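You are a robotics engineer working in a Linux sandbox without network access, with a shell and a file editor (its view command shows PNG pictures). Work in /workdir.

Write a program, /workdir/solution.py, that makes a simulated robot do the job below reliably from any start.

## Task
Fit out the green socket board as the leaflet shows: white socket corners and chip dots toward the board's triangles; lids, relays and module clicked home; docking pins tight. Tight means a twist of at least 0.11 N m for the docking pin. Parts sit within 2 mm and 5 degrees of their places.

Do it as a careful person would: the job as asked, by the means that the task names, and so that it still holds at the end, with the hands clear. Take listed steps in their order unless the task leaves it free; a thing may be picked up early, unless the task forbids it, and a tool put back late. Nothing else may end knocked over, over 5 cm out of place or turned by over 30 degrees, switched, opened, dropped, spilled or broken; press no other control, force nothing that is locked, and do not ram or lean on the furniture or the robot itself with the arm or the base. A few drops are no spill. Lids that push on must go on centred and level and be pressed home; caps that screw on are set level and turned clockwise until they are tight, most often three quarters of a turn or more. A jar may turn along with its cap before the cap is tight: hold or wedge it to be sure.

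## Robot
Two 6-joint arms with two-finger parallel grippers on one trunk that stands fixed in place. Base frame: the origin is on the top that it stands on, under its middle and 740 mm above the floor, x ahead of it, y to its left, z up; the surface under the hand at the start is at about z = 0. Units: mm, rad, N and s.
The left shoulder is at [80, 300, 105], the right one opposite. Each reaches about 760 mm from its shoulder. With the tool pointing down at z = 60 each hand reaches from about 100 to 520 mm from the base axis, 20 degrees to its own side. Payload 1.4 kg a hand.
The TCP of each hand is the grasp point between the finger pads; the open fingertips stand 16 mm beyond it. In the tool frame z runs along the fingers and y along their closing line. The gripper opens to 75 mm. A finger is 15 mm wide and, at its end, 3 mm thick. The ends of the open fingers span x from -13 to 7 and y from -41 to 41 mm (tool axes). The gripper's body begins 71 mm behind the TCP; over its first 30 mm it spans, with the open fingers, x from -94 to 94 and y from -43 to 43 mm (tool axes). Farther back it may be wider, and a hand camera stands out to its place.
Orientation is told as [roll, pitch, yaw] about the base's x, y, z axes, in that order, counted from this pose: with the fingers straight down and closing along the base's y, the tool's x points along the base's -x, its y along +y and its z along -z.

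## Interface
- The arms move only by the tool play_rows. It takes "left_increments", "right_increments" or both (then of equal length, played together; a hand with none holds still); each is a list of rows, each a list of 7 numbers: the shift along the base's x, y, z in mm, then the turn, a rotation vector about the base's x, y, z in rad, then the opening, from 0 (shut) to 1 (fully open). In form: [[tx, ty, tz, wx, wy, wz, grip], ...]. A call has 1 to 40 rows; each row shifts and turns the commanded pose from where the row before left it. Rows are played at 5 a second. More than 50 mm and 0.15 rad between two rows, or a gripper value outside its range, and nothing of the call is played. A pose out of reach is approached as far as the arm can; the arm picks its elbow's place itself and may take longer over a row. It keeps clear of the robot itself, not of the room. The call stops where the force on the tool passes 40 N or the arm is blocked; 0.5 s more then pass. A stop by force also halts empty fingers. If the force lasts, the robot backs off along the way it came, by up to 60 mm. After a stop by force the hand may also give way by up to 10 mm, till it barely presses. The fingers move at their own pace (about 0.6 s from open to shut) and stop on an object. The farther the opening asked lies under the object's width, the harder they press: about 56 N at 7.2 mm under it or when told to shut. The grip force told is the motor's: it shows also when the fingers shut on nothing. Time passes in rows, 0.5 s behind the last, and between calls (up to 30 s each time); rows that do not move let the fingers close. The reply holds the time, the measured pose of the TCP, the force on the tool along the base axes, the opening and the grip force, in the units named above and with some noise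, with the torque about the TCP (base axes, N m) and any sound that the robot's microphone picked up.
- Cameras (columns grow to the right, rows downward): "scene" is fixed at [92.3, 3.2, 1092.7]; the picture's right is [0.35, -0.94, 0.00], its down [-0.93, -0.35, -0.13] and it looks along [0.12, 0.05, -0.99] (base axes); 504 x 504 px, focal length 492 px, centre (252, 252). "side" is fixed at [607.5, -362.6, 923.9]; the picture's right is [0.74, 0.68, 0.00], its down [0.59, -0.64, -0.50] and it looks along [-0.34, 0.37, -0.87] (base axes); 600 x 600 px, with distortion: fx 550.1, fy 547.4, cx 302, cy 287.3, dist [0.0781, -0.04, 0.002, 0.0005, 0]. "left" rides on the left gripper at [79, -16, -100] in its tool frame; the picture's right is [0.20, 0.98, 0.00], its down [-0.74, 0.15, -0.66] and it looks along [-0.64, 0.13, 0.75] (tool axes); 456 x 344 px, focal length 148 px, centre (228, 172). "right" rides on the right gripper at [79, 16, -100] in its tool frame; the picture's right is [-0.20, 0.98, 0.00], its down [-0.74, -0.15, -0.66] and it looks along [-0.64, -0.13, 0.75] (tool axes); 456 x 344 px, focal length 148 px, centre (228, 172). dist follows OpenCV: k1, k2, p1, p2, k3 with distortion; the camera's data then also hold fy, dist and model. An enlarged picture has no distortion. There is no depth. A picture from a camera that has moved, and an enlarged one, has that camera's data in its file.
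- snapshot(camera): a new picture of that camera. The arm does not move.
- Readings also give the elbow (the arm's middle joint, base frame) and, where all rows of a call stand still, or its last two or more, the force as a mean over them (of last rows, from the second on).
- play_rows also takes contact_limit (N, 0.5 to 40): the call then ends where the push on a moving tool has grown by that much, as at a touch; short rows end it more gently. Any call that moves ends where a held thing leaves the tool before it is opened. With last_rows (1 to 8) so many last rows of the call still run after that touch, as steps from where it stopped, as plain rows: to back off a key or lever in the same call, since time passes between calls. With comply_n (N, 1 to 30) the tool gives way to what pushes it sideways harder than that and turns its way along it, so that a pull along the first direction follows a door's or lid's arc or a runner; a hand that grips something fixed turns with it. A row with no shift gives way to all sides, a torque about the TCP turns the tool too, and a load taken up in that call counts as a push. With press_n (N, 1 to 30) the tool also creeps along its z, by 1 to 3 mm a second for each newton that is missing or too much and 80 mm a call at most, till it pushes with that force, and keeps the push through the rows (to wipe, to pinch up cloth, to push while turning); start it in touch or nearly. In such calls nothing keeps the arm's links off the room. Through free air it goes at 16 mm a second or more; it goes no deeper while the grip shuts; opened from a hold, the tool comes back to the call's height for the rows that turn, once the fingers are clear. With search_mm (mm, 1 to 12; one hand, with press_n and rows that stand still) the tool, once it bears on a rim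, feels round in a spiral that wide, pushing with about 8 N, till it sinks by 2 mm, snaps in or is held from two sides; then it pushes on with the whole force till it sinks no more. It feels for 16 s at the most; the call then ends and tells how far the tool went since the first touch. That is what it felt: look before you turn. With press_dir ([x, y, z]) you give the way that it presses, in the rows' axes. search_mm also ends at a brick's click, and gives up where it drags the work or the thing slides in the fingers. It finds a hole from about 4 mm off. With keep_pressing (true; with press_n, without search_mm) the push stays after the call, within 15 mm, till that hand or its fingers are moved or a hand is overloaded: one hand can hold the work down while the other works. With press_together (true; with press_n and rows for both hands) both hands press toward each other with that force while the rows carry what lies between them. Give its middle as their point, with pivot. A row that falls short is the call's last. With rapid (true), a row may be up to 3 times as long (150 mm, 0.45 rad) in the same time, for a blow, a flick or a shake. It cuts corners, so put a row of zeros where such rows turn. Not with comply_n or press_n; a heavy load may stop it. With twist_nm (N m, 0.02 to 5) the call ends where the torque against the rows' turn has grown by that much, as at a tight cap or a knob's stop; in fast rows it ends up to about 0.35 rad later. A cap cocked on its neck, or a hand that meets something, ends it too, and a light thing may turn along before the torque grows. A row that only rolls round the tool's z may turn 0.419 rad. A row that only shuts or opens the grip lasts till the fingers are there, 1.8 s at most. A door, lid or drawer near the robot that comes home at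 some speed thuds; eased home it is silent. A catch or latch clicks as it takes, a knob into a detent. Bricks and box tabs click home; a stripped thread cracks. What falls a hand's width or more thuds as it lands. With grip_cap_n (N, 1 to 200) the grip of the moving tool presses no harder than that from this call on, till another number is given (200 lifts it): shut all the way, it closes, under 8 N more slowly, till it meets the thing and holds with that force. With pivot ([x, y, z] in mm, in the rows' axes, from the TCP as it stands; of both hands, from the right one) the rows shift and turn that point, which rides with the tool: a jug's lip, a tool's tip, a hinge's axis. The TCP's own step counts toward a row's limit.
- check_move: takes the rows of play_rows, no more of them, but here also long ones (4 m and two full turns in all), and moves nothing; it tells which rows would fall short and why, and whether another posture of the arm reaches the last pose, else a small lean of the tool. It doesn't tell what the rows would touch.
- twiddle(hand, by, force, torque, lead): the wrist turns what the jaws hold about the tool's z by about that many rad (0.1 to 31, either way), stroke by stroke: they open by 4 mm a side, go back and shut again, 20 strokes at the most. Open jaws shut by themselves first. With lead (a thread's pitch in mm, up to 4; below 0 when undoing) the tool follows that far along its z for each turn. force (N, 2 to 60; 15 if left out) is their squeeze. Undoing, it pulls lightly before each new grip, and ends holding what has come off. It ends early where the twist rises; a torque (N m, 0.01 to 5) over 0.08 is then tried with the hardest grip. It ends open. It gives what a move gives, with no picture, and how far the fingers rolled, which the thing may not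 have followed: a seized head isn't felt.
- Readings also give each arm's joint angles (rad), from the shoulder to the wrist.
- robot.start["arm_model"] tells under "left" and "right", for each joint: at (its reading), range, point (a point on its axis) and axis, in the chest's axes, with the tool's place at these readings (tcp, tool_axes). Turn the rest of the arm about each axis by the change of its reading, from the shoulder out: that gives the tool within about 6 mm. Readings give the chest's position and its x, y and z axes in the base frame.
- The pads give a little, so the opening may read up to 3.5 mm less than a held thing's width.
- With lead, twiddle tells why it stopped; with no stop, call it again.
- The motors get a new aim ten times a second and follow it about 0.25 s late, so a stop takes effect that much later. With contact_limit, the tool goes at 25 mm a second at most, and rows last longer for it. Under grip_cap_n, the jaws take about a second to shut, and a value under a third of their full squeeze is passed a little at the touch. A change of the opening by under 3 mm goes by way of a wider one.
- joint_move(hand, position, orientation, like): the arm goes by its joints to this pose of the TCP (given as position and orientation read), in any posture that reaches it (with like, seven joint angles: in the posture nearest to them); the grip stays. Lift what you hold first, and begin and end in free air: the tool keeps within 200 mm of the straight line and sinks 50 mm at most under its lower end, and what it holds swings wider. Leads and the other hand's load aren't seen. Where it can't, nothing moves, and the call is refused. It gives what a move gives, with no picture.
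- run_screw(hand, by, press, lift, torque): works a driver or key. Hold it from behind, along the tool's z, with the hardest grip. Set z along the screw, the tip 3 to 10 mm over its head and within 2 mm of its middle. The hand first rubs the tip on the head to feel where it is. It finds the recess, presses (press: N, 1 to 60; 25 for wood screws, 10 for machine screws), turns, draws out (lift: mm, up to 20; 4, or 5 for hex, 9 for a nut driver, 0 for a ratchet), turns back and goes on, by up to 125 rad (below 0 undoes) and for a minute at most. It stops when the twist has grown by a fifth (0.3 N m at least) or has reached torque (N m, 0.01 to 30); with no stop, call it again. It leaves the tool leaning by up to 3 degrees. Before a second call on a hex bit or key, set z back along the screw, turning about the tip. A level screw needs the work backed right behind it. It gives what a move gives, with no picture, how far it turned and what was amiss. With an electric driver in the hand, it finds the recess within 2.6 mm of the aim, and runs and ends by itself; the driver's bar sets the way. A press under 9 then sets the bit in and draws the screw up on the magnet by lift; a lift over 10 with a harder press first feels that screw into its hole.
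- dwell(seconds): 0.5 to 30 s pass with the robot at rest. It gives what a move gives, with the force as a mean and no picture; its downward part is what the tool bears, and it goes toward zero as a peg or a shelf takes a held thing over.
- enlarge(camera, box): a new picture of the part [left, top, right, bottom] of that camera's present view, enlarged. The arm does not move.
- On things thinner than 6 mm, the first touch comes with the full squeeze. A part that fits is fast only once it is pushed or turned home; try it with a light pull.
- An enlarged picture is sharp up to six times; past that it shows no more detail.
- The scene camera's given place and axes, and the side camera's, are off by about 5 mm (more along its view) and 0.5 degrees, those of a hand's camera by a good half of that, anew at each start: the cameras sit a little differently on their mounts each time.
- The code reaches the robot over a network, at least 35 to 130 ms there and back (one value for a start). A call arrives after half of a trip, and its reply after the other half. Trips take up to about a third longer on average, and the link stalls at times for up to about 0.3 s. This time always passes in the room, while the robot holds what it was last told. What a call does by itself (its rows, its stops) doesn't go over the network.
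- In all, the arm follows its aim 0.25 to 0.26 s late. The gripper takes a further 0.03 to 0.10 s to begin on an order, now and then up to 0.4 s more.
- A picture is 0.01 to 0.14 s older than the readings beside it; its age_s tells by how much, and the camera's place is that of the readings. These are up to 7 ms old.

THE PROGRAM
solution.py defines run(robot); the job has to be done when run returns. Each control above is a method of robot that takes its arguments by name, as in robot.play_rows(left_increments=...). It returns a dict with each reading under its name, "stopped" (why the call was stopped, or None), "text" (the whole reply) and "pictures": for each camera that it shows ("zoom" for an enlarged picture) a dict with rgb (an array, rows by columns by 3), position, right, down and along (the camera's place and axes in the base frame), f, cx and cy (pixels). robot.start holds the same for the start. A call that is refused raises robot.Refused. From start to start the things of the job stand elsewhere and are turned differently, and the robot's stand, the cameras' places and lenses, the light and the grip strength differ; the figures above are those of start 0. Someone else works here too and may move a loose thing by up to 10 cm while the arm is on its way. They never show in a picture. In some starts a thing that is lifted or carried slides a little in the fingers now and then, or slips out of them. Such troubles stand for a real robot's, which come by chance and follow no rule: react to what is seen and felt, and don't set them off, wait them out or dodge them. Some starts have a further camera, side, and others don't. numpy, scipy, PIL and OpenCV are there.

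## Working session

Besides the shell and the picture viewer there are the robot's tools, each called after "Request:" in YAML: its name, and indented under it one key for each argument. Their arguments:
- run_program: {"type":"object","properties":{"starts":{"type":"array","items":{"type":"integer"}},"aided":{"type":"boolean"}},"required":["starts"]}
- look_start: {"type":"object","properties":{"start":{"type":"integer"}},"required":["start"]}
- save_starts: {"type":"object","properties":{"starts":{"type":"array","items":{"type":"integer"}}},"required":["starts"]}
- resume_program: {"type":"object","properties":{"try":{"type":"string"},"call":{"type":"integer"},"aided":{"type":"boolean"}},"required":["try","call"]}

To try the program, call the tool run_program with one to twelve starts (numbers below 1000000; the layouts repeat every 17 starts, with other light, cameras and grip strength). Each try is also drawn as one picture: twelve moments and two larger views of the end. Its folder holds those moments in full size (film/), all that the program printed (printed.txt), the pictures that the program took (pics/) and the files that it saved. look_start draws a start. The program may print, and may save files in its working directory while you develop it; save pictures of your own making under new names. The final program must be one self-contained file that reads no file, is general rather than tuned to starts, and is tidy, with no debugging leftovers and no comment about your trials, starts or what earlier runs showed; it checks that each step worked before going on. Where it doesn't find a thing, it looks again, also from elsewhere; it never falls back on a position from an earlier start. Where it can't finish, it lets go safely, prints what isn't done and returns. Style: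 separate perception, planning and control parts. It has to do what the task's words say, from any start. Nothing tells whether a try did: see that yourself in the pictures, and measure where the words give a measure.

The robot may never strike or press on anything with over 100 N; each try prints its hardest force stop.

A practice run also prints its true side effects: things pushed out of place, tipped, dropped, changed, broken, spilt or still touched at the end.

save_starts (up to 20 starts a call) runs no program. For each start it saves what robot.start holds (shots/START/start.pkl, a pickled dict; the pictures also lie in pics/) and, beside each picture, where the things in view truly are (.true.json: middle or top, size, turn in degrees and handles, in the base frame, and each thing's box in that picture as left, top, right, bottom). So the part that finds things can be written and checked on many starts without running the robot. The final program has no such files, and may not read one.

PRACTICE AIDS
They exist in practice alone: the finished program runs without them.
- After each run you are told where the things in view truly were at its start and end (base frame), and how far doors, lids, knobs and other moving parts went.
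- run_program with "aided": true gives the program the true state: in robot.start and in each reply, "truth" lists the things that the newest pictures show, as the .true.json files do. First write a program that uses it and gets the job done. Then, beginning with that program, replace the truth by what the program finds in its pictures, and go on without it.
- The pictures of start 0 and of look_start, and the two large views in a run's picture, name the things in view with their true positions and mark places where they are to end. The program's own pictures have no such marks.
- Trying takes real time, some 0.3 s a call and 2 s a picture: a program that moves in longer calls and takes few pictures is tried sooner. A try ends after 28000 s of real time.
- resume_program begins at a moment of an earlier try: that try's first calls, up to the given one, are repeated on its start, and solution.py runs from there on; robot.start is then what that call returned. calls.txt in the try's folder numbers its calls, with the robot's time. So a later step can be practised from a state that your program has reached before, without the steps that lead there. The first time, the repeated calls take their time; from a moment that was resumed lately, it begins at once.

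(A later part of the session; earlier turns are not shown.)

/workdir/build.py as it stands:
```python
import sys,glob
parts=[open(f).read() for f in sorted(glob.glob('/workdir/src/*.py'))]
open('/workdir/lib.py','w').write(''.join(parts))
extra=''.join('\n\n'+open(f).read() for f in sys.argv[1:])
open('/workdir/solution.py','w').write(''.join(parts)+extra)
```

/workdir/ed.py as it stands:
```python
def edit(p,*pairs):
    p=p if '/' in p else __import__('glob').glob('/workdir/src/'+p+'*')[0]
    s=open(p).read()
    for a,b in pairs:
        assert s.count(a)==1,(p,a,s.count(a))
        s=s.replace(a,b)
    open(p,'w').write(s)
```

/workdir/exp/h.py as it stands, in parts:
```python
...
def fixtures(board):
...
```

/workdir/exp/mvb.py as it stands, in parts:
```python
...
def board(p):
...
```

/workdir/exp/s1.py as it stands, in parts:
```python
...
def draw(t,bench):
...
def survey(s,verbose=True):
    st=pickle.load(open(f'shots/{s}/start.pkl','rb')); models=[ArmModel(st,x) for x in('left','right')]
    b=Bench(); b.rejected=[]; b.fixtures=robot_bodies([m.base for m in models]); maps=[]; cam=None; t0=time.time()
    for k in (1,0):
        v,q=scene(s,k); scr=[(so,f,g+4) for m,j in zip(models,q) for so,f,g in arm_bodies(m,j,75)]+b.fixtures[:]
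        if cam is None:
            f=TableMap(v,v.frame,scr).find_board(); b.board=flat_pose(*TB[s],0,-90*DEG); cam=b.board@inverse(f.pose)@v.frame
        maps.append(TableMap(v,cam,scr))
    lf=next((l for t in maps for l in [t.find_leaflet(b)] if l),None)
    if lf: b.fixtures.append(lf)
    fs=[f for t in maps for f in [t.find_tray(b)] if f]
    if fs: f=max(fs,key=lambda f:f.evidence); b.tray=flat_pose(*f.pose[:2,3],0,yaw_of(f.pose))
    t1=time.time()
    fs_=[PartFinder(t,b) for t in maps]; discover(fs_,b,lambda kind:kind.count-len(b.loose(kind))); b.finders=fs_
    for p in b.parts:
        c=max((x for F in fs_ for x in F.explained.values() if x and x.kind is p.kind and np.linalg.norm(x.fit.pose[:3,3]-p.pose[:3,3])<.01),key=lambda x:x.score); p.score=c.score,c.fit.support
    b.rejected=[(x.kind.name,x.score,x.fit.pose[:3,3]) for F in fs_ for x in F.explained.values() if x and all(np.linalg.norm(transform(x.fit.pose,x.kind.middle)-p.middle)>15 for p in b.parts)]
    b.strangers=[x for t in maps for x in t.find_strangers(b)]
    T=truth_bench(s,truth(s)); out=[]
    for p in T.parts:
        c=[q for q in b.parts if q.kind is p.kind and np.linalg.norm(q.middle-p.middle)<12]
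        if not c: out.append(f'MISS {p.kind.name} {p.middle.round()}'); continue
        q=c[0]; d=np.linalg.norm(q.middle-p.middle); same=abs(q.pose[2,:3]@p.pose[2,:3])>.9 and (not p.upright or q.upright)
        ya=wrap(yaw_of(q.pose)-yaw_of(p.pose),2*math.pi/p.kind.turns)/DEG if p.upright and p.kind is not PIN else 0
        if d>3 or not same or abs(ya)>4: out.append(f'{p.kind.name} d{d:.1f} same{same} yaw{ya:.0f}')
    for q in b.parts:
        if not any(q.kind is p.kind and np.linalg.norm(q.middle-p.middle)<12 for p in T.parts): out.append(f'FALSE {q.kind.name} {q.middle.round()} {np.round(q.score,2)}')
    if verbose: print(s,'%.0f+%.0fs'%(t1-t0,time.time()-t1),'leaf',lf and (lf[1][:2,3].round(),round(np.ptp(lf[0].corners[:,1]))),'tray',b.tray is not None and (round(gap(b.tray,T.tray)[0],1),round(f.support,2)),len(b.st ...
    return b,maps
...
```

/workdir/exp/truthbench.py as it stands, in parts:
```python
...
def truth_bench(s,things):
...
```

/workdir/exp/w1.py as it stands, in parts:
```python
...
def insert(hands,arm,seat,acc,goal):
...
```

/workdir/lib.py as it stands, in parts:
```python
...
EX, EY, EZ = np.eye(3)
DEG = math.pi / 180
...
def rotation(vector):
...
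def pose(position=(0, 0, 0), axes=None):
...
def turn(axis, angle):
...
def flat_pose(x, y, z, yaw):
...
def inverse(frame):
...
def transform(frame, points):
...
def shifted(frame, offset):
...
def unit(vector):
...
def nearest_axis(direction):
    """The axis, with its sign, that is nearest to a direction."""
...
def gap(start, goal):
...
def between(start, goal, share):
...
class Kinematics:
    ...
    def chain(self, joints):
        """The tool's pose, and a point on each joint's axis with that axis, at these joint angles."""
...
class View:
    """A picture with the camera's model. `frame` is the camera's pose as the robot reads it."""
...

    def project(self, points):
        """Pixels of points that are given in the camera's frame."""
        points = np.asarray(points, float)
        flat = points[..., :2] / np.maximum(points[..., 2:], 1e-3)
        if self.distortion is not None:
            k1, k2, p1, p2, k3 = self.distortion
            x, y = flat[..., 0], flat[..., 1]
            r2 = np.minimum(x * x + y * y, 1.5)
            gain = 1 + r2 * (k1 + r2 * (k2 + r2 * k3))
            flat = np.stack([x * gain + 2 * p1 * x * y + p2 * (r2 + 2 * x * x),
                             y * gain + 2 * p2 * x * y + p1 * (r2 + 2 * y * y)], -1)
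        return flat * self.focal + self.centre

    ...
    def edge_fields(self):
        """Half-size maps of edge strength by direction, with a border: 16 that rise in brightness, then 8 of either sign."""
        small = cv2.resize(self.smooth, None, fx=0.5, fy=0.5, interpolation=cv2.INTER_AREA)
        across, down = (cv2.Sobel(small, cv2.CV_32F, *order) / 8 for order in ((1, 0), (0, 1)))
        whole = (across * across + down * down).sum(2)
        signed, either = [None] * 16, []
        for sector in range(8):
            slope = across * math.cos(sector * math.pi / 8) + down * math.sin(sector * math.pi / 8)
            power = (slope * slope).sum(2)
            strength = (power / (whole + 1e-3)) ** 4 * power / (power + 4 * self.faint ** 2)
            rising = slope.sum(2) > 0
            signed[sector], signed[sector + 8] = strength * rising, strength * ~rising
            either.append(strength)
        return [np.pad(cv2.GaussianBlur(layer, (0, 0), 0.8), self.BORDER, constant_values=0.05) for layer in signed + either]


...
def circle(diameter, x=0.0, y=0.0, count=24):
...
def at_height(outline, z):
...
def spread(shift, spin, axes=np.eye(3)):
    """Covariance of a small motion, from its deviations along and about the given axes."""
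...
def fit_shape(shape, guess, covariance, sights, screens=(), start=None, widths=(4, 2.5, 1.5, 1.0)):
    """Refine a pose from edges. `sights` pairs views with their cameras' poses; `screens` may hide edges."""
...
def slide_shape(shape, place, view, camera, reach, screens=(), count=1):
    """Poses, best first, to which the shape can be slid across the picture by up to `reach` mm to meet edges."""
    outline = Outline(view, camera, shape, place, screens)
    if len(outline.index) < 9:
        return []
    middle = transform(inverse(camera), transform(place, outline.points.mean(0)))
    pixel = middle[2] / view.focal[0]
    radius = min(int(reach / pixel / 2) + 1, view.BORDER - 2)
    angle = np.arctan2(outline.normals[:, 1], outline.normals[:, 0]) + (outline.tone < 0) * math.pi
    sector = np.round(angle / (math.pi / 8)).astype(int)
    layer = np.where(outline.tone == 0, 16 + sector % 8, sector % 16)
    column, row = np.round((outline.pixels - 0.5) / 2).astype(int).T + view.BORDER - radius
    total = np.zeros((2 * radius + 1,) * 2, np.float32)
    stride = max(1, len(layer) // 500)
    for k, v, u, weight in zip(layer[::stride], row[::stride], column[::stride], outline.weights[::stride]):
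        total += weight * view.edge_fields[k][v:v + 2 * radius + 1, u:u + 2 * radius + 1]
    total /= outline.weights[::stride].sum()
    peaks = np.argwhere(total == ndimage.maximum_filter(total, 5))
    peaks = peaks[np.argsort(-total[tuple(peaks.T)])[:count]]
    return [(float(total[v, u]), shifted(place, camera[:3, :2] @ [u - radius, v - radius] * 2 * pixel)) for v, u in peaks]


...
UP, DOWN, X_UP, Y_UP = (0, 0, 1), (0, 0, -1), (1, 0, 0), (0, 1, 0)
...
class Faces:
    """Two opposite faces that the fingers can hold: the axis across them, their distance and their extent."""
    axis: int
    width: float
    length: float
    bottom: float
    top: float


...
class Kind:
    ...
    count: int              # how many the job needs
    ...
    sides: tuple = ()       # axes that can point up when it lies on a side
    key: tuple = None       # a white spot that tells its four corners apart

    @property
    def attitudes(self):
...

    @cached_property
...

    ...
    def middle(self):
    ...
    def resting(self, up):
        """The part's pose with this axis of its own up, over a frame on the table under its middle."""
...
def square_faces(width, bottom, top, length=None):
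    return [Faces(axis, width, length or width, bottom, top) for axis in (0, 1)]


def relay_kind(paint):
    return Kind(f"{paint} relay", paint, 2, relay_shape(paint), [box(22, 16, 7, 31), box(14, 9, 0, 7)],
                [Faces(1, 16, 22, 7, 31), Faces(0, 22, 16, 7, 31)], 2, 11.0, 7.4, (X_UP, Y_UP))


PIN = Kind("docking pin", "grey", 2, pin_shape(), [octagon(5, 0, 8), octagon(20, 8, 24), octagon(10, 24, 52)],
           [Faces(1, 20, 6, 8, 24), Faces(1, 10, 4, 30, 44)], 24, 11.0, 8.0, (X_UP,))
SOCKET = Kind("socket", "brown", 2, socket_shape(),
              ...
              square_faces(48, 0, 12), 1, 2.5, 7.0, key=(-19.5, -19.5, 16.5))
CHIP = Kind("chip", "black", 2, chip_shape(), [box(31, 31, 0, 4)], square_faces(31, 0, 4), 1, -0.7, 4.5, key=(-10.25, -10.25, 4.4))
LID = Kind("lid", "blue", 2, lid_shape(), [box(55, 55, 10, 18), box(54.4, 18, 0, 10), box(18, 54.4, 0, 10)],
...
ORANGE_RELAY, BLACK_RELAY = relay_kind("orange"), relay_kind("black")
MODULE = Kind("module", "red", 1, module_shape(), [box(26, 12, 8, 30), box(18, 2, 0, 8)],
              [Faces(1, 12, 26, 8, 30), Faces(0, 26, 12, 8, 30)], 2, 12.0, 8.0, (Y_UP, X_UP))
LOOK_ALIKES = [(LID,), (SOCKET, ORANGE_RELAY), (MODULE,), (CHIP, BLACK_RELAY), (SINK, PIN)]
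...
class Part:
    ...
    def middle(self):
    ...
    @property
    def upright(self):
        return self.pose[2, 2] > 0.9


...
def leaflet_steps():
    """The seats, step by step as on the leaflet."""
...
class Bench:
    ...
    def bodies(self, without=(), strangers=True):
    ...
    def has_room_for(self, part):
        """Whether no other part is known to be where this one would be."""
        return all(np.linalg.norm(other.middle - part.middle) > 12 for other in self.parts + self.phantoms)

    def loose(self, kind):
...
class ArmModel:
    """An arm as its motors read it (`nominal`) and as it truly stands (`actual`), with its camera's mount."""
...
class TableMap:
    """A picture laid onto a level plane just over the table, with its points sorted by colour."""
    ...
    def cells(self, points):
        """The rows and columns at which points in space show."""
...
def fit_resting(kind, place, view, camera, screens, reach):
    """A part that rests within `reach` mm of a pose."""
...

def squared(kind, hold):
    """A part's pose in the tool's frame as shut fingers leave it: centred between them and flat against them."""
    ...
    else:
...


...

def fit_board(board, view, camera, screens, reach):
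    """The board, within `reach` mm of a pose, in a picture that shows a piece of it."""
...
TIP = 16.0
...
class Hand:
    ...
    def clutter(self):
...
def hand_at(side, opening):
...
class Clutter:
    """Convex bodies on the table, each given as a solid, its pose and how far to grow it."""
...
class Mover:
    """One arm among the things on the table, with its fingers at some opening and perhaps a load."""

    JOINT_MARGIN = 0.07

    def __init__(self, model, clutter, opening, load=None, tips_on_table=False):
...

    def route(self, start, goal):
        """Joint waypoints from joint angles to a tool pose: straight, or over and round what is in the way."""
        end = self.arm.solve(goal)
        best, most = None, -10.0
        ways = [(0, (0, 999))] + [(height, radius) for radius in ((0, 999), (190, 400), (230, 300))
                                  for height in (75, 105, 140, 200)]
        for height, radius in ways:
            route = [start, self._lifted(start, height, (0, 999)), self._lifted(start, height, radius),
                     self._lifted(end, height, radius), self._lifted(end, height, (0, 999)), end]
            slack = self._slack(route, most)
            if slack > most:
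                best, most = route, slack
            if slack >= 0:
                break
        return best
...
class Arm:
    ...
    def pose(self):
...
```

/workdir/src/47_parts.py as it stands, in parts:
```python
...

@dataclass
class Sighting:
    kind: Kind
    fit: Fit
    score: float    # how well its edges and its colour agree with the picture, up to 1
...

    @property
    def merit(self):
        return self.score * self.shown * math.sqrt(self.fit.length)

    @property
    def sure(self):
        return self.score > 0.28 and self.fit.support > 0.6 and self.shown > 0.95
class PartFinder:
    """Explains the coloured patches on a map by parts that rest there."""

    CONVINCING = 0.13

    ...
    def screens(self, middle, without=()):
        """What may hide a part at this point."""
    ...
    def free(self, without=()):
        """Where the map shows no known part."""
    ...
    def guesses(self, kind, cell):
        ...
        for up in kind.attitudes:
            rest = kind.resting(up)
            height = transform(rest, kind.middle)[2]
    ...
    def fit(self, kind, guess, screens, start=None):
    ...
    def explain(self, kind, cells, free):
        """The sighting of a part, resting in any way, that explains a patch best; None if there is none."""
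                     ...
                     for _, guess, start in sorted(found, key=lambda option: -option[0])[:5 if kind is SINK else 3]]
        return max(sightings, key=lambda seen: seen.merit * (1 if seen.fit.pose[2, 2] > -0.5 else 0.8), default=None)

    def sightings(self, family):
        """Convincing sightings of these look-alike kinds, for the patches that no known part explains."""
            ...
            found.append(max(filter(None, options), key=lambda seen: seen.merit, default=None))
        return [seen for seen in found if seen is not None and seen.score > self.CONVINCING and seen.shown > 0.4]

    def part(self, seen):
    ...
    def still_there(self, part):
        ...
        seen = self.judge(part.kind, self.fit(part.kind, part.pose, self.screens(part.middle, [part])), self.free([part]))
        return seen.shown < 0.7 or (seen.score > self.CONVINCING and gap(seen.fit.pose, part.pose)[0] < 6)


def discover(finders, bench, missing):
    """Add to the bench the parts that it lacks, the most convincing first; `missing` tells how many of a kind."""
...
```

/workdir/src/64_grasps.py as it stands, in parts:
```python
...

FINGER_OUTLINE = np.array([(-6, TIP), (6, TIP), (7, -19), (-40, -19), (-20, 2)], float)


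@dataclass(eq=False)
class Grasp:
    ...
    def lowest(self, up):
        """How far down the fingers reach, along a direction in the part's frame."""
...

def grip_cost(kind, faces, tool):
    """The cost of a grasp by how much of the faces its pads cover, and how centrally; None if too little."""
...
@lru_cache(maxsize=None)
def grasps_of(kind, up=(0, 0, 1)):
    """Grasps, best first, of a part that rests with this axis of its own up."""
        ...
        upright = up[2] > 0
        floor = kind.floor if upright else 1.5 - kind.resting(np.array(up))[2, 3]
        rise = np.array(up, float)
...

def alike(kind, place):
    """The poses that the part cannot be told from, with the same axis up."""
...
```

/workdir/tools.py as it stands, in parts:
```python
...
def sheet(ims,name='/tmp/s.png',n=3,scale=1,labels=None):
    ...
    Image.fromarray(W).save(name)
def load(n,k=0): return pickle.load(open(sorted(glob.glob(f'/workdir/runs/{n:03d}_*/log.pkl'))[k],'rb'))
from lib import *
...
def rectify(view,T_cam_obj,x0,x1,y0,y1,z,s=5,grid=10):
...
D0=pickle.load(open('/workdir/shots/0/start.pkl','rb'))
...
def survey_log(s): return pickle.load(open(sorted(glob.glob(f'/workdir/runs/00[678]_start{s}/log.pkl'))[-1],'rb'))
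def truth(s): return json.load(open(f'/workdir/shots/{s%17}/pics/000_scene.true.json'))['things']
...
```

```bash
cd /workdir && python3 - <<'E'
import sys; sys.path.insert(0,'/workdir')
from ed import edit
edit('20_',('''        return [np.pad(cv2.GaussianBlur(layer, (0, 0), 0.8), self.BORDER, constant_values=0.05) for layer in signed + either]
''','''        return [np.pad(cv2.GaussianBlur(layer, (0, 0), 0.8) * 255, self.BORDER, constant_values=13).astype(np.uint8)
                for layer in signed + either]
'''),('''    def project(self, points):''','''    def reduced(self, factor):
        """The same view with fewer pixels."""
        small = View({"rgb": cv2.resize(self.rgb, None, fx=factor, fy=factor, interpolation=cv2.INTER_AREA),
                      "position": self.frame[:3, 3], **dict(zip(("right", "down", "along"), self.frame[:3, :3].T)),
                      "f": self.focal[0] * factor, "fy": self.focal[1] * factor,
                      **dict(zip(("cx", "cy"), (self.centre + 0.5) * factor))})
        return small

    def project(self, points):'''))
edit('20_',('small = View({"rgb"','return View({"rgb"'),('''factor))})
        return small
''','''factor))})
'''),('''                      "position": self''','''                     "position": self'''),('''                      "f": self''','''                     "f": self'''),('''                      **dict(zip(("cx"''','''                     **dict(zip(("cx"'''))
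edit('30_',('total += weight * view','total += np.float32(weight) * view'),('total /= outline.weights[::stride].sum()','total /= 255 * outline.weights[::stride].sum()'))
edit('35_',('''    key: tuple = None       # a white spot that tells its four corners apart
''','''    key: tuple = None       # a white spot that tells its four corners apart
    drop: float = 0.0       # how high over its seat it is let go, because the fingers reach below it
'''),('''1, -0.7, 4.5, key=(-10.25, -10.25, 4.4))''','''1, -2.0, 4.5,
            key=(-10.25, -10.25, 4.4), drop=2.8)'''))
edit('38_',('''        """Whether no other part is known to be where this one would be."""
        return all(np.linalg.norm(other.middle - part.middle) > 12 for other in self.parts + self.phantoms)
''','''        """Whether nothing that is known speaks against a part at this place."""
        return (all(np.linalg.norm(other.middle - part.middle) > 12 for other in self.parts)
                and all(np.linalg.norm(other.middle - part.middle) > 5 for other in self.phantoms if other.kind is part.kind))

    def missing(self, kind):
        return kind.count - sum(part.kind is kind for part in self.parts)
'''))
edit('47_',('''    @property
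    def sure(self):''','''    @property
    def convincing(self):
        return self.score > 0.13 and self.fit.support > 0.42

    @property
    def sure(self):'''),('''    CONVINCING = 0.1''' +'3\n\n',''),
('''        return max(sightings, key=lambda seen: seen.merit * (1 if seen.fit.pose[2, 2] > -0.5 else 0.8), default=None)''',
'''        return max(sightings, key=lambda seen: seen.merit * (1 + 0.2 * seen.fit.pose[2, 2]), default=None)'''),
('seen.score > self.CONVINCING and seen.shown > 0.4]','seen.convincing and seen.shown > 0.7]'),
('(seen.score > self.CONVINCING and gap(seen.fit.pose, part.pose)[0] < 6)','(seen.convincing and gap(seen.fit.pose, part.pose)[0] < 7)'))
s=open('src/47_parts.py').read()
s=s[:s.index('def discover(')]+'''def discover(finders, bench):
    """Add to the bench the parts that it lacks, the most convincing first. Returns the parts that were passed over."""
    spare = []
    for family in LOOK_ALIKES:
        options = []
        while lacking := [kind for kind in family if bench.missing(kind) > 0]:
            options = []
            for finder in finders:
                options += [(seen, part) for seen in finder.sightings(lacking) for part in [finder.part(seen)]
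                            if part.kind in lacking and bench.has_room_for(part)]
                if any(seen.sure for seen, _ in options):
                    break
            if not options:
                break
            options.sort(key=lambda option: (option[0].sure, option[0].fit.support * min(option[0].score, 0.25) * option[0].shown))
            bench.parts.append(options.pop()[1])
        spare += [part for _, part in options if part.kind is PIN and bench.has_room_for(part)]
    return spare
'''
open('src/47_parts.py','w').write(s)
edit('exp/s1.py',("discover(fs_,b,lambda kind:kind.count-len(b.loose(kind)))","discover(fs_,b)"))
edit('50_',('''def squared(''','''def recognise(kind, middle, view, camera, screens, bench):
    """A part that rests in any way near this point, or None."""
    pixel = np.linalg.norm(middle - camera[:3, 3]) / view.focal[0]
    table = TableMap(view.reduced(min(1.0, pixel / 0.55)), camera, screens)
    finder = PartFinder(table, bench)
    seen = finder.explain(kind, table.cells(at_height(circle(2 * kind.radius + 12, *middle[:2]), middle[2])), finder.free())
    return seen and fit_resting(kind, seen.fit.pose, view, camera, screens + bench.screens(), 4)


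def squared('''),('''def fit_board(''','''def fit_seated(kind, place, view, camera, screens):
    """A part that was let go on a seat, and may stand high or tilted on it."""
    doubt = spread([1, 1, 3], 2.5 * DEG)
    fits = [fit_shape(kind.shape, place, doubt, [(view, camera)], screens, shifted(place, EZ * height))
            for height in np.arange(0, kind.plug + 1.5, 2.0)]
    return max(fits, key=lambda fit: fit.support)


def fit_board('''))
edit('62_',('''    JOINT_MARGIN = 0.07
''','''    JOINT_MARGIN = 0.04
'''),('''    def route(self, start, goal):
        """Joint waypoints from joint angles to a tool pose: straight, or over and round what is in the way."""
        end = self.arm.solve(goal)
        best, most = None, -10.0
        ways = [(0, (0, 999))] + [(height, radius) for radius in ((0, 999), (190, 400), (230, 300))
                                  for height in (75, 105, 140, 200)]
        for height, radius in ways:
''','''    def route(self, start, goal, allowed):
        """Joint waypoints from joint angles to a tool pose, over and round what is in the way; None if there are none."""
        end = self.arm.solve(goal)
        best, most = None, -10.0
        ways = [(height, radius) for radius in ((0, 999), (190, 400), (230, 300)) for height in (90, 115, 145, 200)]
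        if gap(self.arm.chain(start)[0], goal)[0] < 45:
            ways.insert(0, (0, (0, 999)))
        for height, radius in ways:
'''),('''            if slack > most:
                best, most = route, slack
            if slack >= 0:
''','''            if slack > most and allowed(route):
                best, most = route, slack
            if most >= 0:
'''))
s=open('src/64_grasps.py').read()
s=s[:s.index('\n\n@dataclass\nclass Access')]
s=s.replace('kind.resting(np.array(up))','kind.resting(up)').replace('up=(0, 0, 1)','up=UP')
s+='''

def variants(kind, grasp):
    """The same grasp on the part turned to look alike."""
    return [replace(grasp, tool=turn(EZ, 2 * math.pi * k / kind.turns) @ grasp.tool)
            for k in range(0, kind.turns, 6 if kind is PIN else 1)]


def backed(tool, distance):
    return shifted(tool, -tool[:3, 2] * distance)


def hands_room(side, grasp, other_side, other):
    """The least room between two hands on one part, while either opens and draws back from it."""
    if grasp.tool[:3, 2] @ other.tool[:3, 2] > math.cos(55 * DEG):
        return -1.0
    room = 3.0
    for (side_a, a), (side_b, b) in itertools.permutations([(side, grasp), (other_side, other)]):
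        still, moving = hand_at(side_a, a.width), hand_at(side_b, b.width + 2 * HANDOVER_GAP)
        for distance in (0, 12, BACK_OFF):
            relative = inverse(a.tool) @ backed(b.tool, distance)
            room = min(room, still.clutter.room(transform(relative, moving.points), moving.margins + 1, 3),
                       moving.clutter.room(transform(inverse(relative), still.points), still.margins + 1, 3))
            if room < 0:
                return room
    return room
'''
s=s.replace('''(-20, 2)], float)
''','''(-20, 2)], float)
HANDOVER_GAP, BACK_OFF = 4.0, 38.0
''')
open('src/64_grasps.py','w').write(s)
E
cat > src/66_planner.py <<'E'


# ======================================================================
# Planning: how a part gets to its seat
# ======================================================================

PICK_LIFT, HOVER = 8.0, 6.0
STAGING_COST, HANDOVER_COST = 6.0, 8.0
OTHER = {"left": "right", "right": "left"}


@dataclass
class Access:
    """How a hand comes to a part's place and leaves it."""
    side: str
    grasp: Grasp
    place: np.ndarray   # the part's pose there
    tool: np.ndarray    # the tool's pose there,
    lifted: np.ndarray  # straight above it,
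    clear: np.ndarray   # and where the fingertips are well over the part
    opening: float
    cost: float
    mounts: bool = False


@dataclass
class Handover:
    place: np.ndarray   # the part's pose in the air
    grasp: Grasp        # the taking hand's grasp
    cost: float


def cheapest(options):
    return min(filter(None, options), key=lambda option: option.cost, default=None)


def dearer(option, extra):
    return option and replace(option, cost=option.cost + extra)


class Planner:
    """Ways for one part to one seat: straight there, from hand to hand, or by a free spot on the table.

    `allows` tells whether the robot lets its hands go to some poses; `slack` (mm) eases all clearances.
    """

    def __init__(self, bench, models, allows, part, seat, slack=0.0, strangers=True):
        self.models, self.allows, self.part, self.kind, self.slack = models, allows, part, part.kind, slack
        self.clutter = Clutter((solid, frame, grow - slack) for solid, frame, grow in bench.bodies([part], strangers))
        self.goal = shifted(bench.board @ seat.place, EZ * self.kind.drop)
        for method in ("mounting", "handover", "finishers"):
            setattr(self, method, lru_cache(maxsize=None)(getattr(self, method)))

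    def _access(self, side, grasp, place, lift):
        model, tool = self.models[side], place @ grasp.tool
        margin = model.actual.margin(tool)
        if margin < Mover.JOINT_MARGIN + (0 if self.slack else 0.04):
            return None
        lifted = shifted(tool, EZ * lift)
        height = transform(place, self.kind.points)[:, 2].max() + 16 - grasp.lowest(place[2, :3]) - place[2, 3]
        inward = unit(np.append(model.base - tool[:2, 3], 0))
        inward -= tool[:3, 1] * (inward @ tool[:3, 1])
        for gap_cost, finger_gap in ((0, 6.5), (0.6, 4.0), (2.0, 2.2)):
            mover = Mover(model, self.clutter, grasp.width + 2 * finger_gap, tips_on_table=True)
            room = mover.room(model.actual.solve(tool), 3.0)
            if room < 0 or not mover.fits(lifted):
                continue
            for way in (EZ, -tool[:3, 2], EZ + inward * 0.7):
                clear = shifted(lifted, way / way[2] * max(height - lift, 12))
                if mover.fits(clear) and mover.fits(between(lifted, clear, 0.5)) and self.allows({side: [clear, lifted, tool]}):
                    cost = gap_cost + (3 - room) / 4 + max(0, 0.25 - margin) * 3
                    return Access(side, grasp, place, tool, lifted, clear, grasp.width + 2 * finger_gap, cost)
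        return None

    def access(self, side, grasp, place, lift=PICK_LIFT):
        """The cheapest access to any of the poses that look like this one, starting by `lift` mm straight up; or None."""
        best = None
        for other in sorted(alike(self.kind, place), key=lambda other: -self.models[side].actual.margin(other @ grasp.tool)):
            best = cheapest([best, self._access(side, grasp, other, lift)])
            if best is not None and best.cost < 0.8:
                break
        return best

    def mounting(self, side, grasp):
        """The access to the seat with a grasp, or None."""
        if grasp.tool[2, 2] > -math.cos((6 if self.kind is PIN else 52) * DEG + 0.04 * self.slack):
            return None
        found = self.access(side, grasp, self.goal, self.kind.plug + HOVER - self.kind.drop)
        return found and replace(found, mounts=True)

    def _cheapest(self, side, up, find, count):
        """The cheapest few of what `find` gives for the grasps of the part with this axis up; each with its grasp."""
        found = []
        for grasp in grasps_of(self.kind, up):
            if len(found) >= count and grasp.cost > found[count - 1][0].cost - (0 if up == UP else 9):
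                break
            option = dearer(find(side, grasp), grasp.cost)
            if option is not None:
                found = sorted(found + [(option, grasp)], key=lambda pair: pair[0].cost)
        return found[:count]

    def finishers(self, side, up):
        """The best grasps, on the part with this axis up, from which it needs no setting down again; with their costs."""
        found = self._cheapest(side, up, self.mounting if up == UP else self.finishing, 40 if up == UP else 4)
        return [(option.cost, grasp) for option, grasp in found]

    def finishing(self, side, grasp):
        mounting = self.mounting(side, grasp)
        return mounting if mounting is not None and mounting.cost < 4 else cheapest([mounting, self.handover(side, grasp)])

    def onward(self, side, grasp):
        """What a hand should do with the part that it holds: an Access to the seat or to a free spot, a Handover, or None."""
        mounting = self.mounting(side, grasp)
        if mounting is not None:
            return mounting
        ways = [self.staging, self.handover] if grasp.tool[2, 2] < -0.6 and self.kind is not MODULE else [self.handover, self.staging]
        return next(filter(None, (way(side, grasp) for way in ways)), None)

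    def straight(self, shunned=()):
        """The best pick from which the same hand can mount the part, or None."""
        def both(side, grasp):
            mounting = None if (side, grasp) in shunned else self.mounting(side, grasp)
            return mounting and dearer(self.access(side, grasp, self.part.pose), mounting.cost)

        return cheapest(option for side in self.models if self.part.upright for option, _ in self._cheapest(side, UP, both, 1))

    def pick(self, shunned=()):
        """The best pick from which the part can get to its seat in any way, or None."""
        best = self.straight(shunned)
        if best is not None and best.cost < STAGING_COST + 4:
            return best
        options = [dearer(self.access(side, grasp, self.part.pose), grasp.cost) for side in self.models
                   for grasp in grasps_of(self.kind, nearest_axis(self.part.pose[2, :3])) if (side, grasp) not in shunned]
        options = sorted(filter(None, options), key=lambda option: option.cost)
        for way, count in ((self.staging, 6 * self.part.upright), (self.finishing, 60), (self.staging, 12)):
            for option in options[:count]:
                if best is not None and best.cost < option.cost + STAGING_COST + 6:
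                    break
                onward = way(option.side, option.grasp)
                best = cheapest([best, onward and dearer(option, onward.cost)])
        return best

    @cached_property
    def _spots(self):
        """Free spots on the table, those between the arms first."""
        grid = np.array([spot for spot in itertools.product(range(135, 480, 15), range(-390, 391, 15))
                         if all(math.dist(spot, model.base) > 170 for model in self.models.values())], float)
        ring = circle(2 * self.kind.radius + 14, count=12)
        rooms = np.array([self.clutter.room(at_height(np.vstack([ring, ring / 2, [0, 0]]) + spot, 4), 0, 22) for spot in grid])
        order = np.argsort(np.linalg.norm(grid - [225, 0], axis=1) - 5 * rooms)
        spots = []
        for spot in grid[order][rooms[order] > 0]:
            if all(np.linalg.norm(spot - other) > 28 for other in spots):
                spots.append(spot)
        return spots[:40]

    def _attitudes(self, grasp):
        """The part's axes that can point up when it is set down from this grasp, the upright one first."""
        sides = [tuple(sign * x for x in up) for up in self.kind.sides for sign in (1, -1)]
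        return [up for up in [UP] * (self.kind is not MODULE) + sides + [DOWN]
                if grasp.tool[:3, 2] @ up < -0.6 and grasp.lowest(up) + self.kind.resting(up)[2, 3] > self.kind.floor * (self.kind is CHIP) - 1.0]

    def _settings(self, side, grasp, up):
        """Accesses to free spots with the part resting in this way, each with its spot's rank."""
        rest = self.kind.resting(up)
        for rank, spot in enumerate(self._spots):
            for yaw in np.arange(0, 2 * math.pi / (self.kind.turns if up[2] else 1) - 1e-3, 30 * DEG):
                down = self.access(side, grasp, flat_pose(*spot, 0, yaw) @ rest)
                if down is not None:
                    yield rank, down

    def anywhere(self, side, grasp):
        """The access to any free spot, or None."""
        return next((down for up in self._attitudes(grasp) for _, down in self._settings(side, grasp, up)), None)

    def staging(self, side, grasp):
        """The access to a spot where the part can rest and be taken anew for its seat, or None."""
        for up in self._attitudes(grasp):
            takings = sorted(((cost, taker, taking) for taker in self.models for cost, taking in self.finishers(taker, up)[:4]),
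                             key=lambda option: option[0])
            best = None
            for rank, down in self._settings(side, grasp, up) if takings else ():
                if best is not None and best.cost < STAGING_COST + takings[0][0] + 1.0 + 0.2 * rank:
                    break
                for cost, taker, taking in takings:
                    cost += STAGING_COST + 0.1 * rank
                    again = (best is None or cost + down.cost < best.cost) and self.access(taker, taking, down.place)
                    best = cheapest([best, again and dearer(down, cost + again.cost)])
            if best is not None:
                return best
        return None

    def handover(self, side, grasp):
        """A handover to a grasp with which the other hand can mount the part, or None."""
        options = [(cost + (3 - room) * 0.6, variant) for cost, taking in self.finishers(OTHER[side], UP)
                   for variant in variants(self.kind, taking)
                   for room in [hands_room(side, grasp, OTHER[side], variant)] if room >= -self.slack / 2]
        for cost, taking in sorted(options, key=lambda option: option[0])[:6]:
            place = self._meeting({side: grasp, OTHER[side]: taking})
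            if place is not None:
                return Handover(place, taking, cost + HANDOVER_COST)
        return None

    def _meeting(self, grasps):
        """A pose in the air between the arms at which both can hold the part, or None."""
        left, right = grasps["left"].tool[:3], grasps["right"].tool[:3]
        across = unit(right[:, 2] - left[:, 2])
        down = left[:, 2] + right[:, 2] + 0.05 * (left[:, 0] + right[:, 0]) + 0.01 * left[:, 0]
        down = unit(down - across * (down @ across))
        level = np.array([np.cross(across, -down), across, -down])
        options = []
        for x, swing, lean, bank in itertools.product((220, 280), (0, -30, 30, -60, 60), (0, 25, 50), (0, -25, 25)):
            axes = rotation(EZ * swing * DEG) @ rotation(-EY * lean * DEG) @ rotation(EX * bank * DEG) @ level
            place = pose(np.array([x, 0, 135]) - axes @ self.kind.middle, axes)
            margin = 0.45
            for side, grasp in grasps.items():
                margin = min(margin, self.models[side].actual.margin(place @ grasp.tool)) if margin > 0.15 else margin
            if margin > 0.15:
                options.append((abs(swing) / 200 + lean / 200 + abs(bank) / 100 - 3 * margin, place))
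        for _, place in sorted(options, key=lambda option: option[0])[:8]:
            tools = {side: [backed(place @ grasp.tool, BACK_OFF), place @ grasp.tool] for side, grasp in grasps.items()}
            if all(Mover(self.models[side], self.clutter, grasps[side].width + 2 * HANDOVER_GAP).fits(tool, 10)
                   for side in tools for tool in tools[side]) and self.allows(tools):
                return place
        return None
E
cat > exp/plan3.py <<'E'
from tools import *
import sys,time
exec(open('exp/truthbench.py').read())
M={x:ArmModel(D0,x) for x in('left','right')}
def allows(tools):
    for side,ts in tools.items():
        for T in ts:
            r=np.linalg.norm(T[:2,3]-M[side].base); lean=-T[:2,2]@unit(T[:2,3]-M[side].base)
            if r<135-80*max(lean,0)+60*max(-lean,0) or np.linalg.norm(T[:2,3])<100: return False
    return True
def solve(b,part,seat,log):
    for hop in range(4):
        for sl in (0,1.5):
            P=Planner(b,M,allows,part,seat,sl); pk=P.pick()
            if pk: break
        if not pk: log.append('NONE'); return False
        log.append(f'{pk.side[0]}{"*"*(sl>0)}({pk.cost:.1f} lean{math.degrees(math.acos(-pk.tool[2,2])):.0f} gap{(pk.opening-pk.grasp.width)/2:.0f})'); side,g=pk.side,pk.grasp
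        while True:
            st=Planner(b,M,allows,part,seat,1.0).onward(side,g)
            if st is None: log.append('STUCK'); return False
            if isinstance(st,Handover): side,g=OTHER[side],st.grasp; log.append('hand')
            elif st.mounts: log.append(f'mount(lean{math.degrees(math.acos(-st.tool[2,2])):.0f} gap{(st.opening-g.width)/2:.0f})'); return True
            else: part.pose=st.place; log.append(f'stage{st.place[:2,3].round()}{nearest_axis(st.place[2,:3])}'); break
    return False
for s in map(int,sys.argv[1:]):
    b=truth_bench(s,truth(s)); t00=time.time()
    for step in leaflet_steps():
        left=list(step)
        while left:
            t0=time.time(); parts=b.loose(left[0].kind)
            C={(i,j):(lambda x:x.cost if x else 20)(Planner(b,M,allows,p,q).straight()) for i,p in enumerate(parts) for j,q in enumerate(left)}
            i,j=min(C,key=lambda k:(C[k]+C.get((1-k[0],1-k[1]),0),C[k])); part,seat=parts[i],left.pop(j); log=[]; at=part.middle.round()
            ok=solve(b,part,seat,log); part.pose=b.board@seat.place; part.mounted=True; part.doubt=0
            if len(log)>2 or not ok or time.time()-t0>8 or '*' in log[0]: print(s,part.kind.name,at[:2],' '.join(log),'%.0fs'%(time.time()-t0),flush=True)
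    print(s,'total %.0fs'%(time.time()-t00),flush=True)
E
python3 build.py && (timeout 560 ./py exp/plan3.py 0 1 2 > /tmp/a.txt 2>&1 & timeout 560 ./py exp/plan3.py 8 11 13 > /tmp/b.txt 2>&1; wait); cat /tmp/a.txt /tmp/b.txt
```

```text
0 socket [490.  48.] l(9.1 lean24 gap6) stage[195. -90.](0, 0, 1) l(1.2 lean0 gap6) mount(lean0 gap6) 0s
0 black relay [277. -61.] l(10.3 lean0 gap6) stage[238.   8.](1, 0, 0) l(10.3 lean0 gap6) stage[238.   8.](1, 0, 0) l(10.3 lean0 gap6) stage[238.   8.](1, 0, 0) l(10.3 lean0 gap6) stage[238.   8.](1, 0, 0) 114s
0 module [ 498. -205.] r(12.2 lean16 gap6) hand mount(lean8 gap6) 1s
0 total 132s
1 module [512. -42.] r(19.8 lean24 gap6) stage[225.  15.](0, 1, 0) r(11.5 lean0 gap6) hand mount(lean8 gap6) 14s
1 total 28s
2 module [ 463. -149.] r(18.9 lean8 gap6) stage[180. -15.](0, 1, 0) l(11.5 lean0 gap6) hand mount(lean8 gap6) 14s
2 total 30s
8 black relay [ 124. -335.] NONE 0s
8 module [ 248. -419.] NONE 0s
8 total 18s
11 docking pin [ 246. -384.] r(17.0 lean8 gap6) stage[251.   0.](1, 0, 0) l(10.2 lean8 gap6) hand mount(lean8 gap6) 5s
11 module [ 474. -227.] r(12.8 lean16 gap6) hand mount(lean24 gap6) 2s
11 total 28s
13 docking pin [267. -45.] r(10.8 lean16 gap6) hand mount(lean0 gap6) 2s
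13 heat sink [326. 245.] l(0.7 lean0 gap6) mount(lean0 gap6) 8s
13 module [ 612. -199.] NONE 0s
13 total 30s
```

```bash
cd /workdir && cat > /tmp/v.py <<'E'
import sys; sys.argv=sys.argv[:1]
exec(open('exp/plan3.py').read())
import collections
ims=[]
for s,xy in [(0,(277,-61)),(8,(248,-419)),(13,(612,-199))]:
    b=truth_bench(s,truth(s)); p=min(b.parts,key=lambda p:np.linalg.norm(p.middle[:2]-xy))
    for st in leaflet_steps():
        if st[0].kind is p.kind: break
        for seat in st:
            q=[q for q in b.parts if q.kind is seat.kind and not q.mounted][0]; q.pose=b.board@seat.place; q.mounted=True; q.doubt=0
    print(s,p.kind.name,p.middle.round(),'axes',p.pose[:2,:3].T.round(2).tolist())
    if s==0:
        for sl in (0,1.0):
            P=Planner(b,M,allows,p,st[0],sl); pk=Planner(b,M,allows,p,st[0],0).pick(); 
            F=P.finishers(OTHER[pk.side],UP); print(sl,len(F),collections.Counter((g.width,round(math.degrees(math.acos(-g.tool[2,2])))) for c,g in F),P.handover(pk.side,pk.grasp) is not None,P.mounting(pk.side,pk.grasp) is not None,pk.grasp.width)
        continue
    cl=Clutter(b.bodies([p])); m=M['right']; R=[]
    for g in grasps_of(p.kind,nearest_axis(p.pose[2,:3])):
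        for pl in alike(p.kind,p.pose):
            T=pl@g.tool; mg=m.actual.margin(T)
            if mg<.04: continue
            R.append((round(Mover(m,cl,g.width+4.4,tips_on_table=True).room(m.actual.solve(T),3),1),g.width,T[:3,2].round(2).tolist(),round(mg,2)))
    for r in sorted(R)[-4:]: print('   ',r)
    L=survey_log(s); v=View(L[0 if xy[1]<-300 else 1]['pic']); ims.append(rectify(v,inverse(v.frame),xy[0]-130,xy[0]+130,xy[1]-130,xy[1]+130,5,2,50))
sheet(ims)
E
./py /tmp/v.py | sed 's/np.float64//g'
```

```text
0 black relay [277. -61.  11.] axes [[-0.0, 0.0], [-0.98, -0.17], [0.17, -0.98]]
0 40 Counter({(16, 32): 18, (16, 24): 12, (16, 40): 10}) False False 16
1.0 40 Counter({(16, 32): 18, (16, 24): 12, (16, 40): 10}) False False 16
8 module [ 248. -419.    6.] axes [[0.0, -1.0], [0.0, 0.0], [-1.0, -0.0]]
    ((-4.2), 26, [0.64, 0.0, -0.77], (0.35))
    ((-3.5), 26, [-0.53, -0.0, -0.85], (0.19))
    ((-3.0), 26, [-0.41, -0.0, -0.91], (0.3))
    ((-3.0), 26, [-0.41, -0.0, -0.91], (0.31))
13 module [ 612. -199.    6.] axes [[-0.71, -0.71], [0.0, -0.0], [-0.71, 0.71]]
    ((-35.5), 26, [0.37, -0.37, -0.85], (0.05))
    ((-35.5), 26, [0.37, -0.37, -0.85], (0.08))
    ((-35.5), 26, [0.37, -0.37, -0.85], (0.09))
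    ((-34.0), 26, [0.37, -0.37, -0.85], (0.06))
```

View /tmp/s.png

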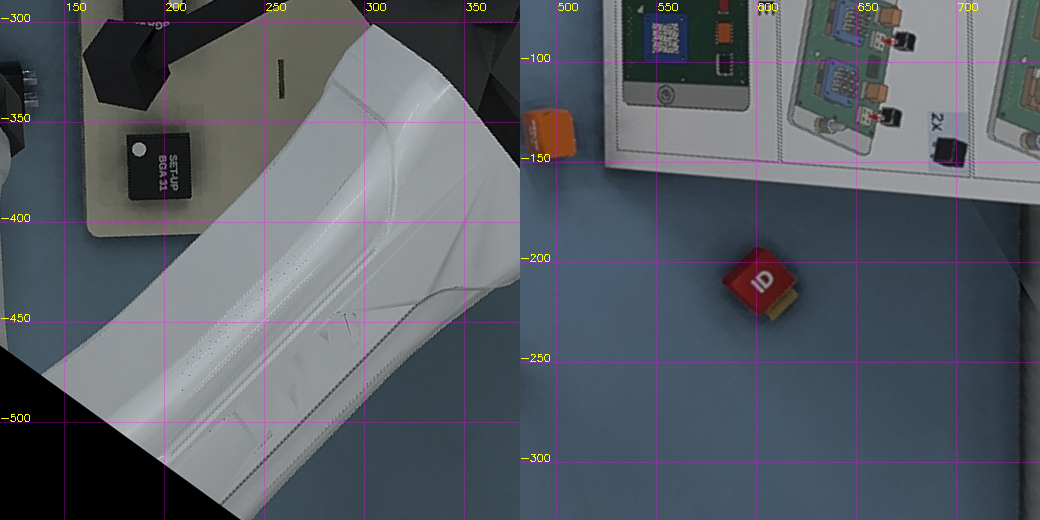

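```bash
cd /workdir && python3 - <<'E'
import sys; sys.path.insert(0,'/workdir')
from ed import edit
edit('35_',('''    """Two opposite faces that the fingers can hold: the axis across them, their distance and their extent."""
    axis: int
    width: float
    length: float
    bottom: float
    top: float
''','''    """Two opposite faces that the fingers can hold: the sides, across one axis, of a box round the part's z."""
    axis: int
    size: tuple
    bottom: float
    cost: float = 0.0

    @property
    def centre(self):
        return EZ * (self.bottom + self.size[2] / 2)
'''),('''    return [Faces(axis, width, length or width, bottom, top) for axis in (0, 1)]''',
'''    return [Faces(0, (width, length or width, top - bottom), bottom), Faces(1, (length or width, width, top - bottom), bottom)]'''),
('''[Faces(1, 16, 22, 7, 31), Faces(0, 22, 16, 7, 31)], 2, 11.0, 7.4, (X_UP, Y_UP))''','''[Faces(1, (22, 16, 24), 7), Faces(0, (22, 16, 24), 7, 0.3), Faces(2, (14, 9, 31), 0, 2.0)],
                2, 11.0, 7.4, (X_UP, Y_UP))'''),
('[Faces(1, 20, 6, 8, 24), Faces(1, 10, 4, 30, 44)]','[Faces(1, (6, 20, 16), 8), Faces(1, (4, 10, 14), 30, 0.3)]'),
('[Faces(1, 12, 26, 8, 30), Faces(0, 26, 12, 8, 30)], 2, 12.0, 8.0, (Y_UP, X_UP))','''[Faces(1, (26, 12, 22), 8), Faces(0, (26, 12, 22), 8, 0.3), Faces(2, (18, 8, 30), 0, 2.0)],
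              2, 12.0, 8.0, (Y_UP, X_UP))'''))
s=open('src/64_grasps.py').read()
a=s.index('def grip_cost'); b=s.index('def alike')
s=s[:a]+'''def grip_cost(kind, faces, tool, up):
    """The cost of a grasp by how much of the faces its pads cover, and how centrally; None if too little."""
    x, y, z = transform(inverse(tool), kind.points).T
    if ((np.abs(y) > faces.size[faces.axis] / 2 + 1) & (z < TIP + 2) & (x < 8) & (x > z - TIP - 8)).any():
        return None
    shares = [[0] if axis == faces.axis else np.arange(-4, 5) / 9 for axis in range(3)]
    spots = np.array(list(itertools.product(*shares))) * faces.size + faces.centre
    x, _, z = transform(inverse(tool), spots).T
    covered = (z < TIP) & (z > -10) & (x < 6) & (x > np.maximum(-12, z - TIP - 5))
    if covered.sum() < 3:
        return None
    depth = np.ptp(z[covered]) + faces.size[2 if faces.axis < 2 else 0] / 9
    if depth < min(5.5, faces.size[2] - 1.5):
        return None
    return 8 / depth + 0.12 * np.linalg.norm(spots[covered, :2].mean(0))


@lru_cache(maxsize=None)
def grasps_of(kind, up=UP):
    """Grasps, best first, of a part that rests with this axis of its own up."""
    grasps, rise = [], np.array(up, float)
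    floor = kind.floor if up == UP else 1.5 - kind.resting(up)[2, 3]
    shifts = list(itertools.product((0, -4, 4), (0, 4, 8))) if kind.turns == 2 or kind is PIN else [(0, 0)]
    for faces, flip, lean in itertools.product(kind.faces, (1, -1), np.arange(-48, 49, 8) * DEG):
        if up[faces.axis]:
            continue
        closing = np.eye(3)[faces.axis]
        approach = rotation(closing * lean) @ -rise
        axes = np.column_stack([np.cross(flip * closing, approach), flip * closing, approach])
        reach = min(10.0, np.abs(approach) @ faces.size / 2 + 5)
        for offset, shallower in shifts:
            aim = faces.centre + axes[:, 0] * (offset + (0 if kind is PIN and up == UP else 2))
            grasp = Grasp(pose(aim + approach * (reach - TIP), axes), faces.size[faces.axis])
            grasp.tool = backed(grasp.tool, max(0, floor - grasp.lowest(rise)) / math.cos(lean) + shallower)
            cost = grip_cost(kind, faces, grasp.tool, up)
            if cost is not None:
                grasp.cost = cost + faces.cost + 3 * lean * lean + 0.5 * abs(lean) + 0.03 * abs(offset)
                grasps.append(grasp)
    return sorted(grasps, key=lambda grasp: grasp.cost)


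'''+s[b:]
s=s.replace('faces, tool, up)','faces, tool)').replace('grasp.tool, up)','grasp.tool)')
open('src/64_grasps.py','w').write(s)
edit('66_',('''        return cheapest(option for side in self.models if self.part.upright for option, _ in self._cheapest(side, UP, both, 1))
''','''        return cheapest(option for side in self.models for option, _ in self._cheapest(side, self.part.up, both, 1))
'''),('grasps_of(self.kind, nearest_axis(self.part.pose[2, :3]))','grasps_of(self.kind, self.part.up)'),('6 * self.part.upright','6 * (self.part.up == UP)'),
('''    def _cheapest(self, side, up, find, count):
        """The cheapest few of what `find` gives for the grasps of the part with this axis up; each with its grasp."""
''','''    def _cheapest(self, side, up, find, count, least=0.0):
        """The cheapest few of what `find` gives, at a cost of `least` or more, for the grasps with this axis up."""
'''),('grasp.cost > found[count - 1][0].cost - (0 if up == UP else 9):','grasp.cost + least > found[count - 1][0].cost:'),
('''        found = self._cheapest(side, up, self.mounting if up == UP else self.finishing, 40 if up == UP else 4)
''','''        found = self._cheapest(side, up, self.mounting, 60) if up == UP else self._cheapest(side, up, self.finishing, 4, HANDOVER_COST + 1)
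'''))
edit('38_',('''    def upright(self):
        return self.pose[2, 2] > 0.9''','''    def up(self):
        """The axis of its own that points up."""
        return nearest_axis(self.pose[2, :3])'''))
edit('exp/s1.py',('(not p.upright or q.upright)','(p.up!=UP or q.up==UP)'),('if p.upright and','if p.up==UP and'))
E
python3 build.py && (timeout 570 ./py exp/plan3.py 0 1 2 3 4 5 6 7 > /tmp/a.txt 2>&1 & timeout 570 ./py exp/plan3.py 8 13 9 10 11 12 14 15 16 > /tmp/b.txt 2>&1; wait); cat /tmp/a.txt /tmp/b.txt
```

```text
0 socket [490.  48.] l(9.1 lean24 gap6) stage[195. -90.](0, 0, 1) l(1.2 lean0 gap6) mount(lean0 gap6) 1s
0 black relay [277. -61.] l(10.3 lean0 gap6) stage[238.   8.](1, 0, 0) l(3.3 lean40 gap6) mount(lean50 gap6) 53s
0 module [ 498. -205.] r(12.2 lean16 gap6) hand mount(lean8 gap6) 3s
0 total 76s
1 module [512. -42.] r(19.8 lean24 gap6) stage[225.  15.](0, 1, 0) r(11.5 lean0 gap6) hand mount(lean8 gap6) 33s
1 total 50s
2 module [ 463. -149.] r(18.9 lean8 gap6) stage[180. -15.](0, 1, 0) l(11.5 lean0 gap6) hand mount(lean8 gap6) 30s
2 total 49s
3 module [ 339. -399.] r(11.5 lean0 gap6) hand mount(lean24 gap6) 3s
3 total 30s
4 docking pin [ 548. -359.] r(7.4 lean8 gap6) mount(lean8 gap6) 8s
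4 module [ 208. -183.] r(11.5 lean0 gap6) hand mount(lean24 gap6) 3s
4 total 40s
5 socket [114.  38.] l(9.5 lean24 gap6) stage[165.   0.](0, 0, 1) r(1.2 lean8 gap6) mount(lean8 gap6) 1s
5 black relay [ 470. -166.] r(1.2 lean8 gap6) mount(lean8 gap6) 11s
5 module [ 380. -117.] r(11.6 lean0 gap6) hand mount(lean8 gap6) 3s
5 total 35s
6 module [ 506. -205.] r(18.6 lean16 gap6) stage[225.  15.](0, 1, 0) r(11.5 lean0 gap6) hand mount(lean24 gap6) 36s
6 total 57s
7 module [222. -60.] r(11.5 lean0 gap6) hand mount(lean8 gap6) 3s
7 total 26s
8 black relay [ 124. -335.] NONE 2s
8 module [ 248. -419.] r(16.3 lean8 gap6) hand mount(lean24 gap6) 18s
8 total 32s
13 docking pin [267. -45.] r(10.8 lean16 gap6) hand mount(lean0 gap6) 2s
13 module [ 612. -199.] r(23.6 lean48 gap6) stage[232. -13.](0, 1, 0) l(11.6 lean0 gap6) hand mount(lean24 gap6) 31s
13 total 52s
9 docking pin [ 170. -251.] r(7.6 lean8 gap6) mount(lean8 gap6) 28s
9 black relay [ 480. -122.] r(0.6 lean8 gap6) mount(lean8 gap6) 8s
9 black relay [ 595. -244.] NONE 9s
9 module [ 153. -108.] l(11.5 lean0 gap6) hand mount(lean8 gap6) 3s
9 total 64s
10 docking pin [ 382. -424.] r(7.3 lean0 gap6) stage[210. -75.](0, 0, 1) l(0.6 lean0 gap6) mount(lean0 gap6) 10s
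10 module [ 157. -201.] l(13.4 lean24 gap6) hand mount(lean8 gap6) 18s
10 total 51s
11 docking pin [ 246. -384.] r(17.0 lean8 gap6) stage[251.   0.](1, 0, 0) l(10.2 lean8 gap6) hand mount(lean8 gap6) 9s
11 module [ 474. -227.] r(12.8 lean16 gap6) hand mount(lean24 gap6) 2s
11 total 33s
12 module [ 446. -276.] r(11.5 lean0 gap6) hand mount(lean24 gap6) 2s
12 total 24s
14 module [ 355. -219.] r(13.2 lean16 gap6) hand mount(lean16 gap6) 3s
14 total 21s
15 socket [147. 235.] l(9.8 lean24 gap6) stage[225. -15.](0, 0, 1) l(1.4 lean8 gap6) mount(lean8 gap6) 1s
15 module [ 495. -157.] r(12.2 lean16 gap6) hand mount(lean8 gap6) 2s
15 total 22s
16 module [492. -99.] r(12.9 lean16 gap6) hand mount(lean8 gap6) 3s
16 total 25s
```

```bash
cd /workdir && cat > /tmp/v.py <<'E'
from s1 import *
b,maps=survey(9)
t=maps[0]; im=rectify(t.view,inverse(t.camera),420,760,-400,-100,5,2,50)
sheet([im,draw(t,b)],n=2)
print([ (p.kind.name,p.middle.round()) for p in b.parts if p.kind is BLACK_RELAY], transform(b.fixtures[-1][1],b.fixtures[-1][0].corners).round())
E
./py /tmp/v.py | sed 's/np.float64//g'
```

```text
9 2+11s leaf (array([528.,  21.]), 422) tray ((1.1), (0.87)) 3 []
[('black relay', array([ 480., -122.,   15.])), ('black relay', array([ 594., -244.,   15.]))] [[ 822.  240.    0.]
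 [ 522.  232.    0.]
 [ 533. -190.    0.]
 [ 833. -182.    0.]
 [ 822.  240.  265.]
 [ 667.  236.  265.]
 [ 678. -186.  265.]
 [ 833. -182.  265.]]
```

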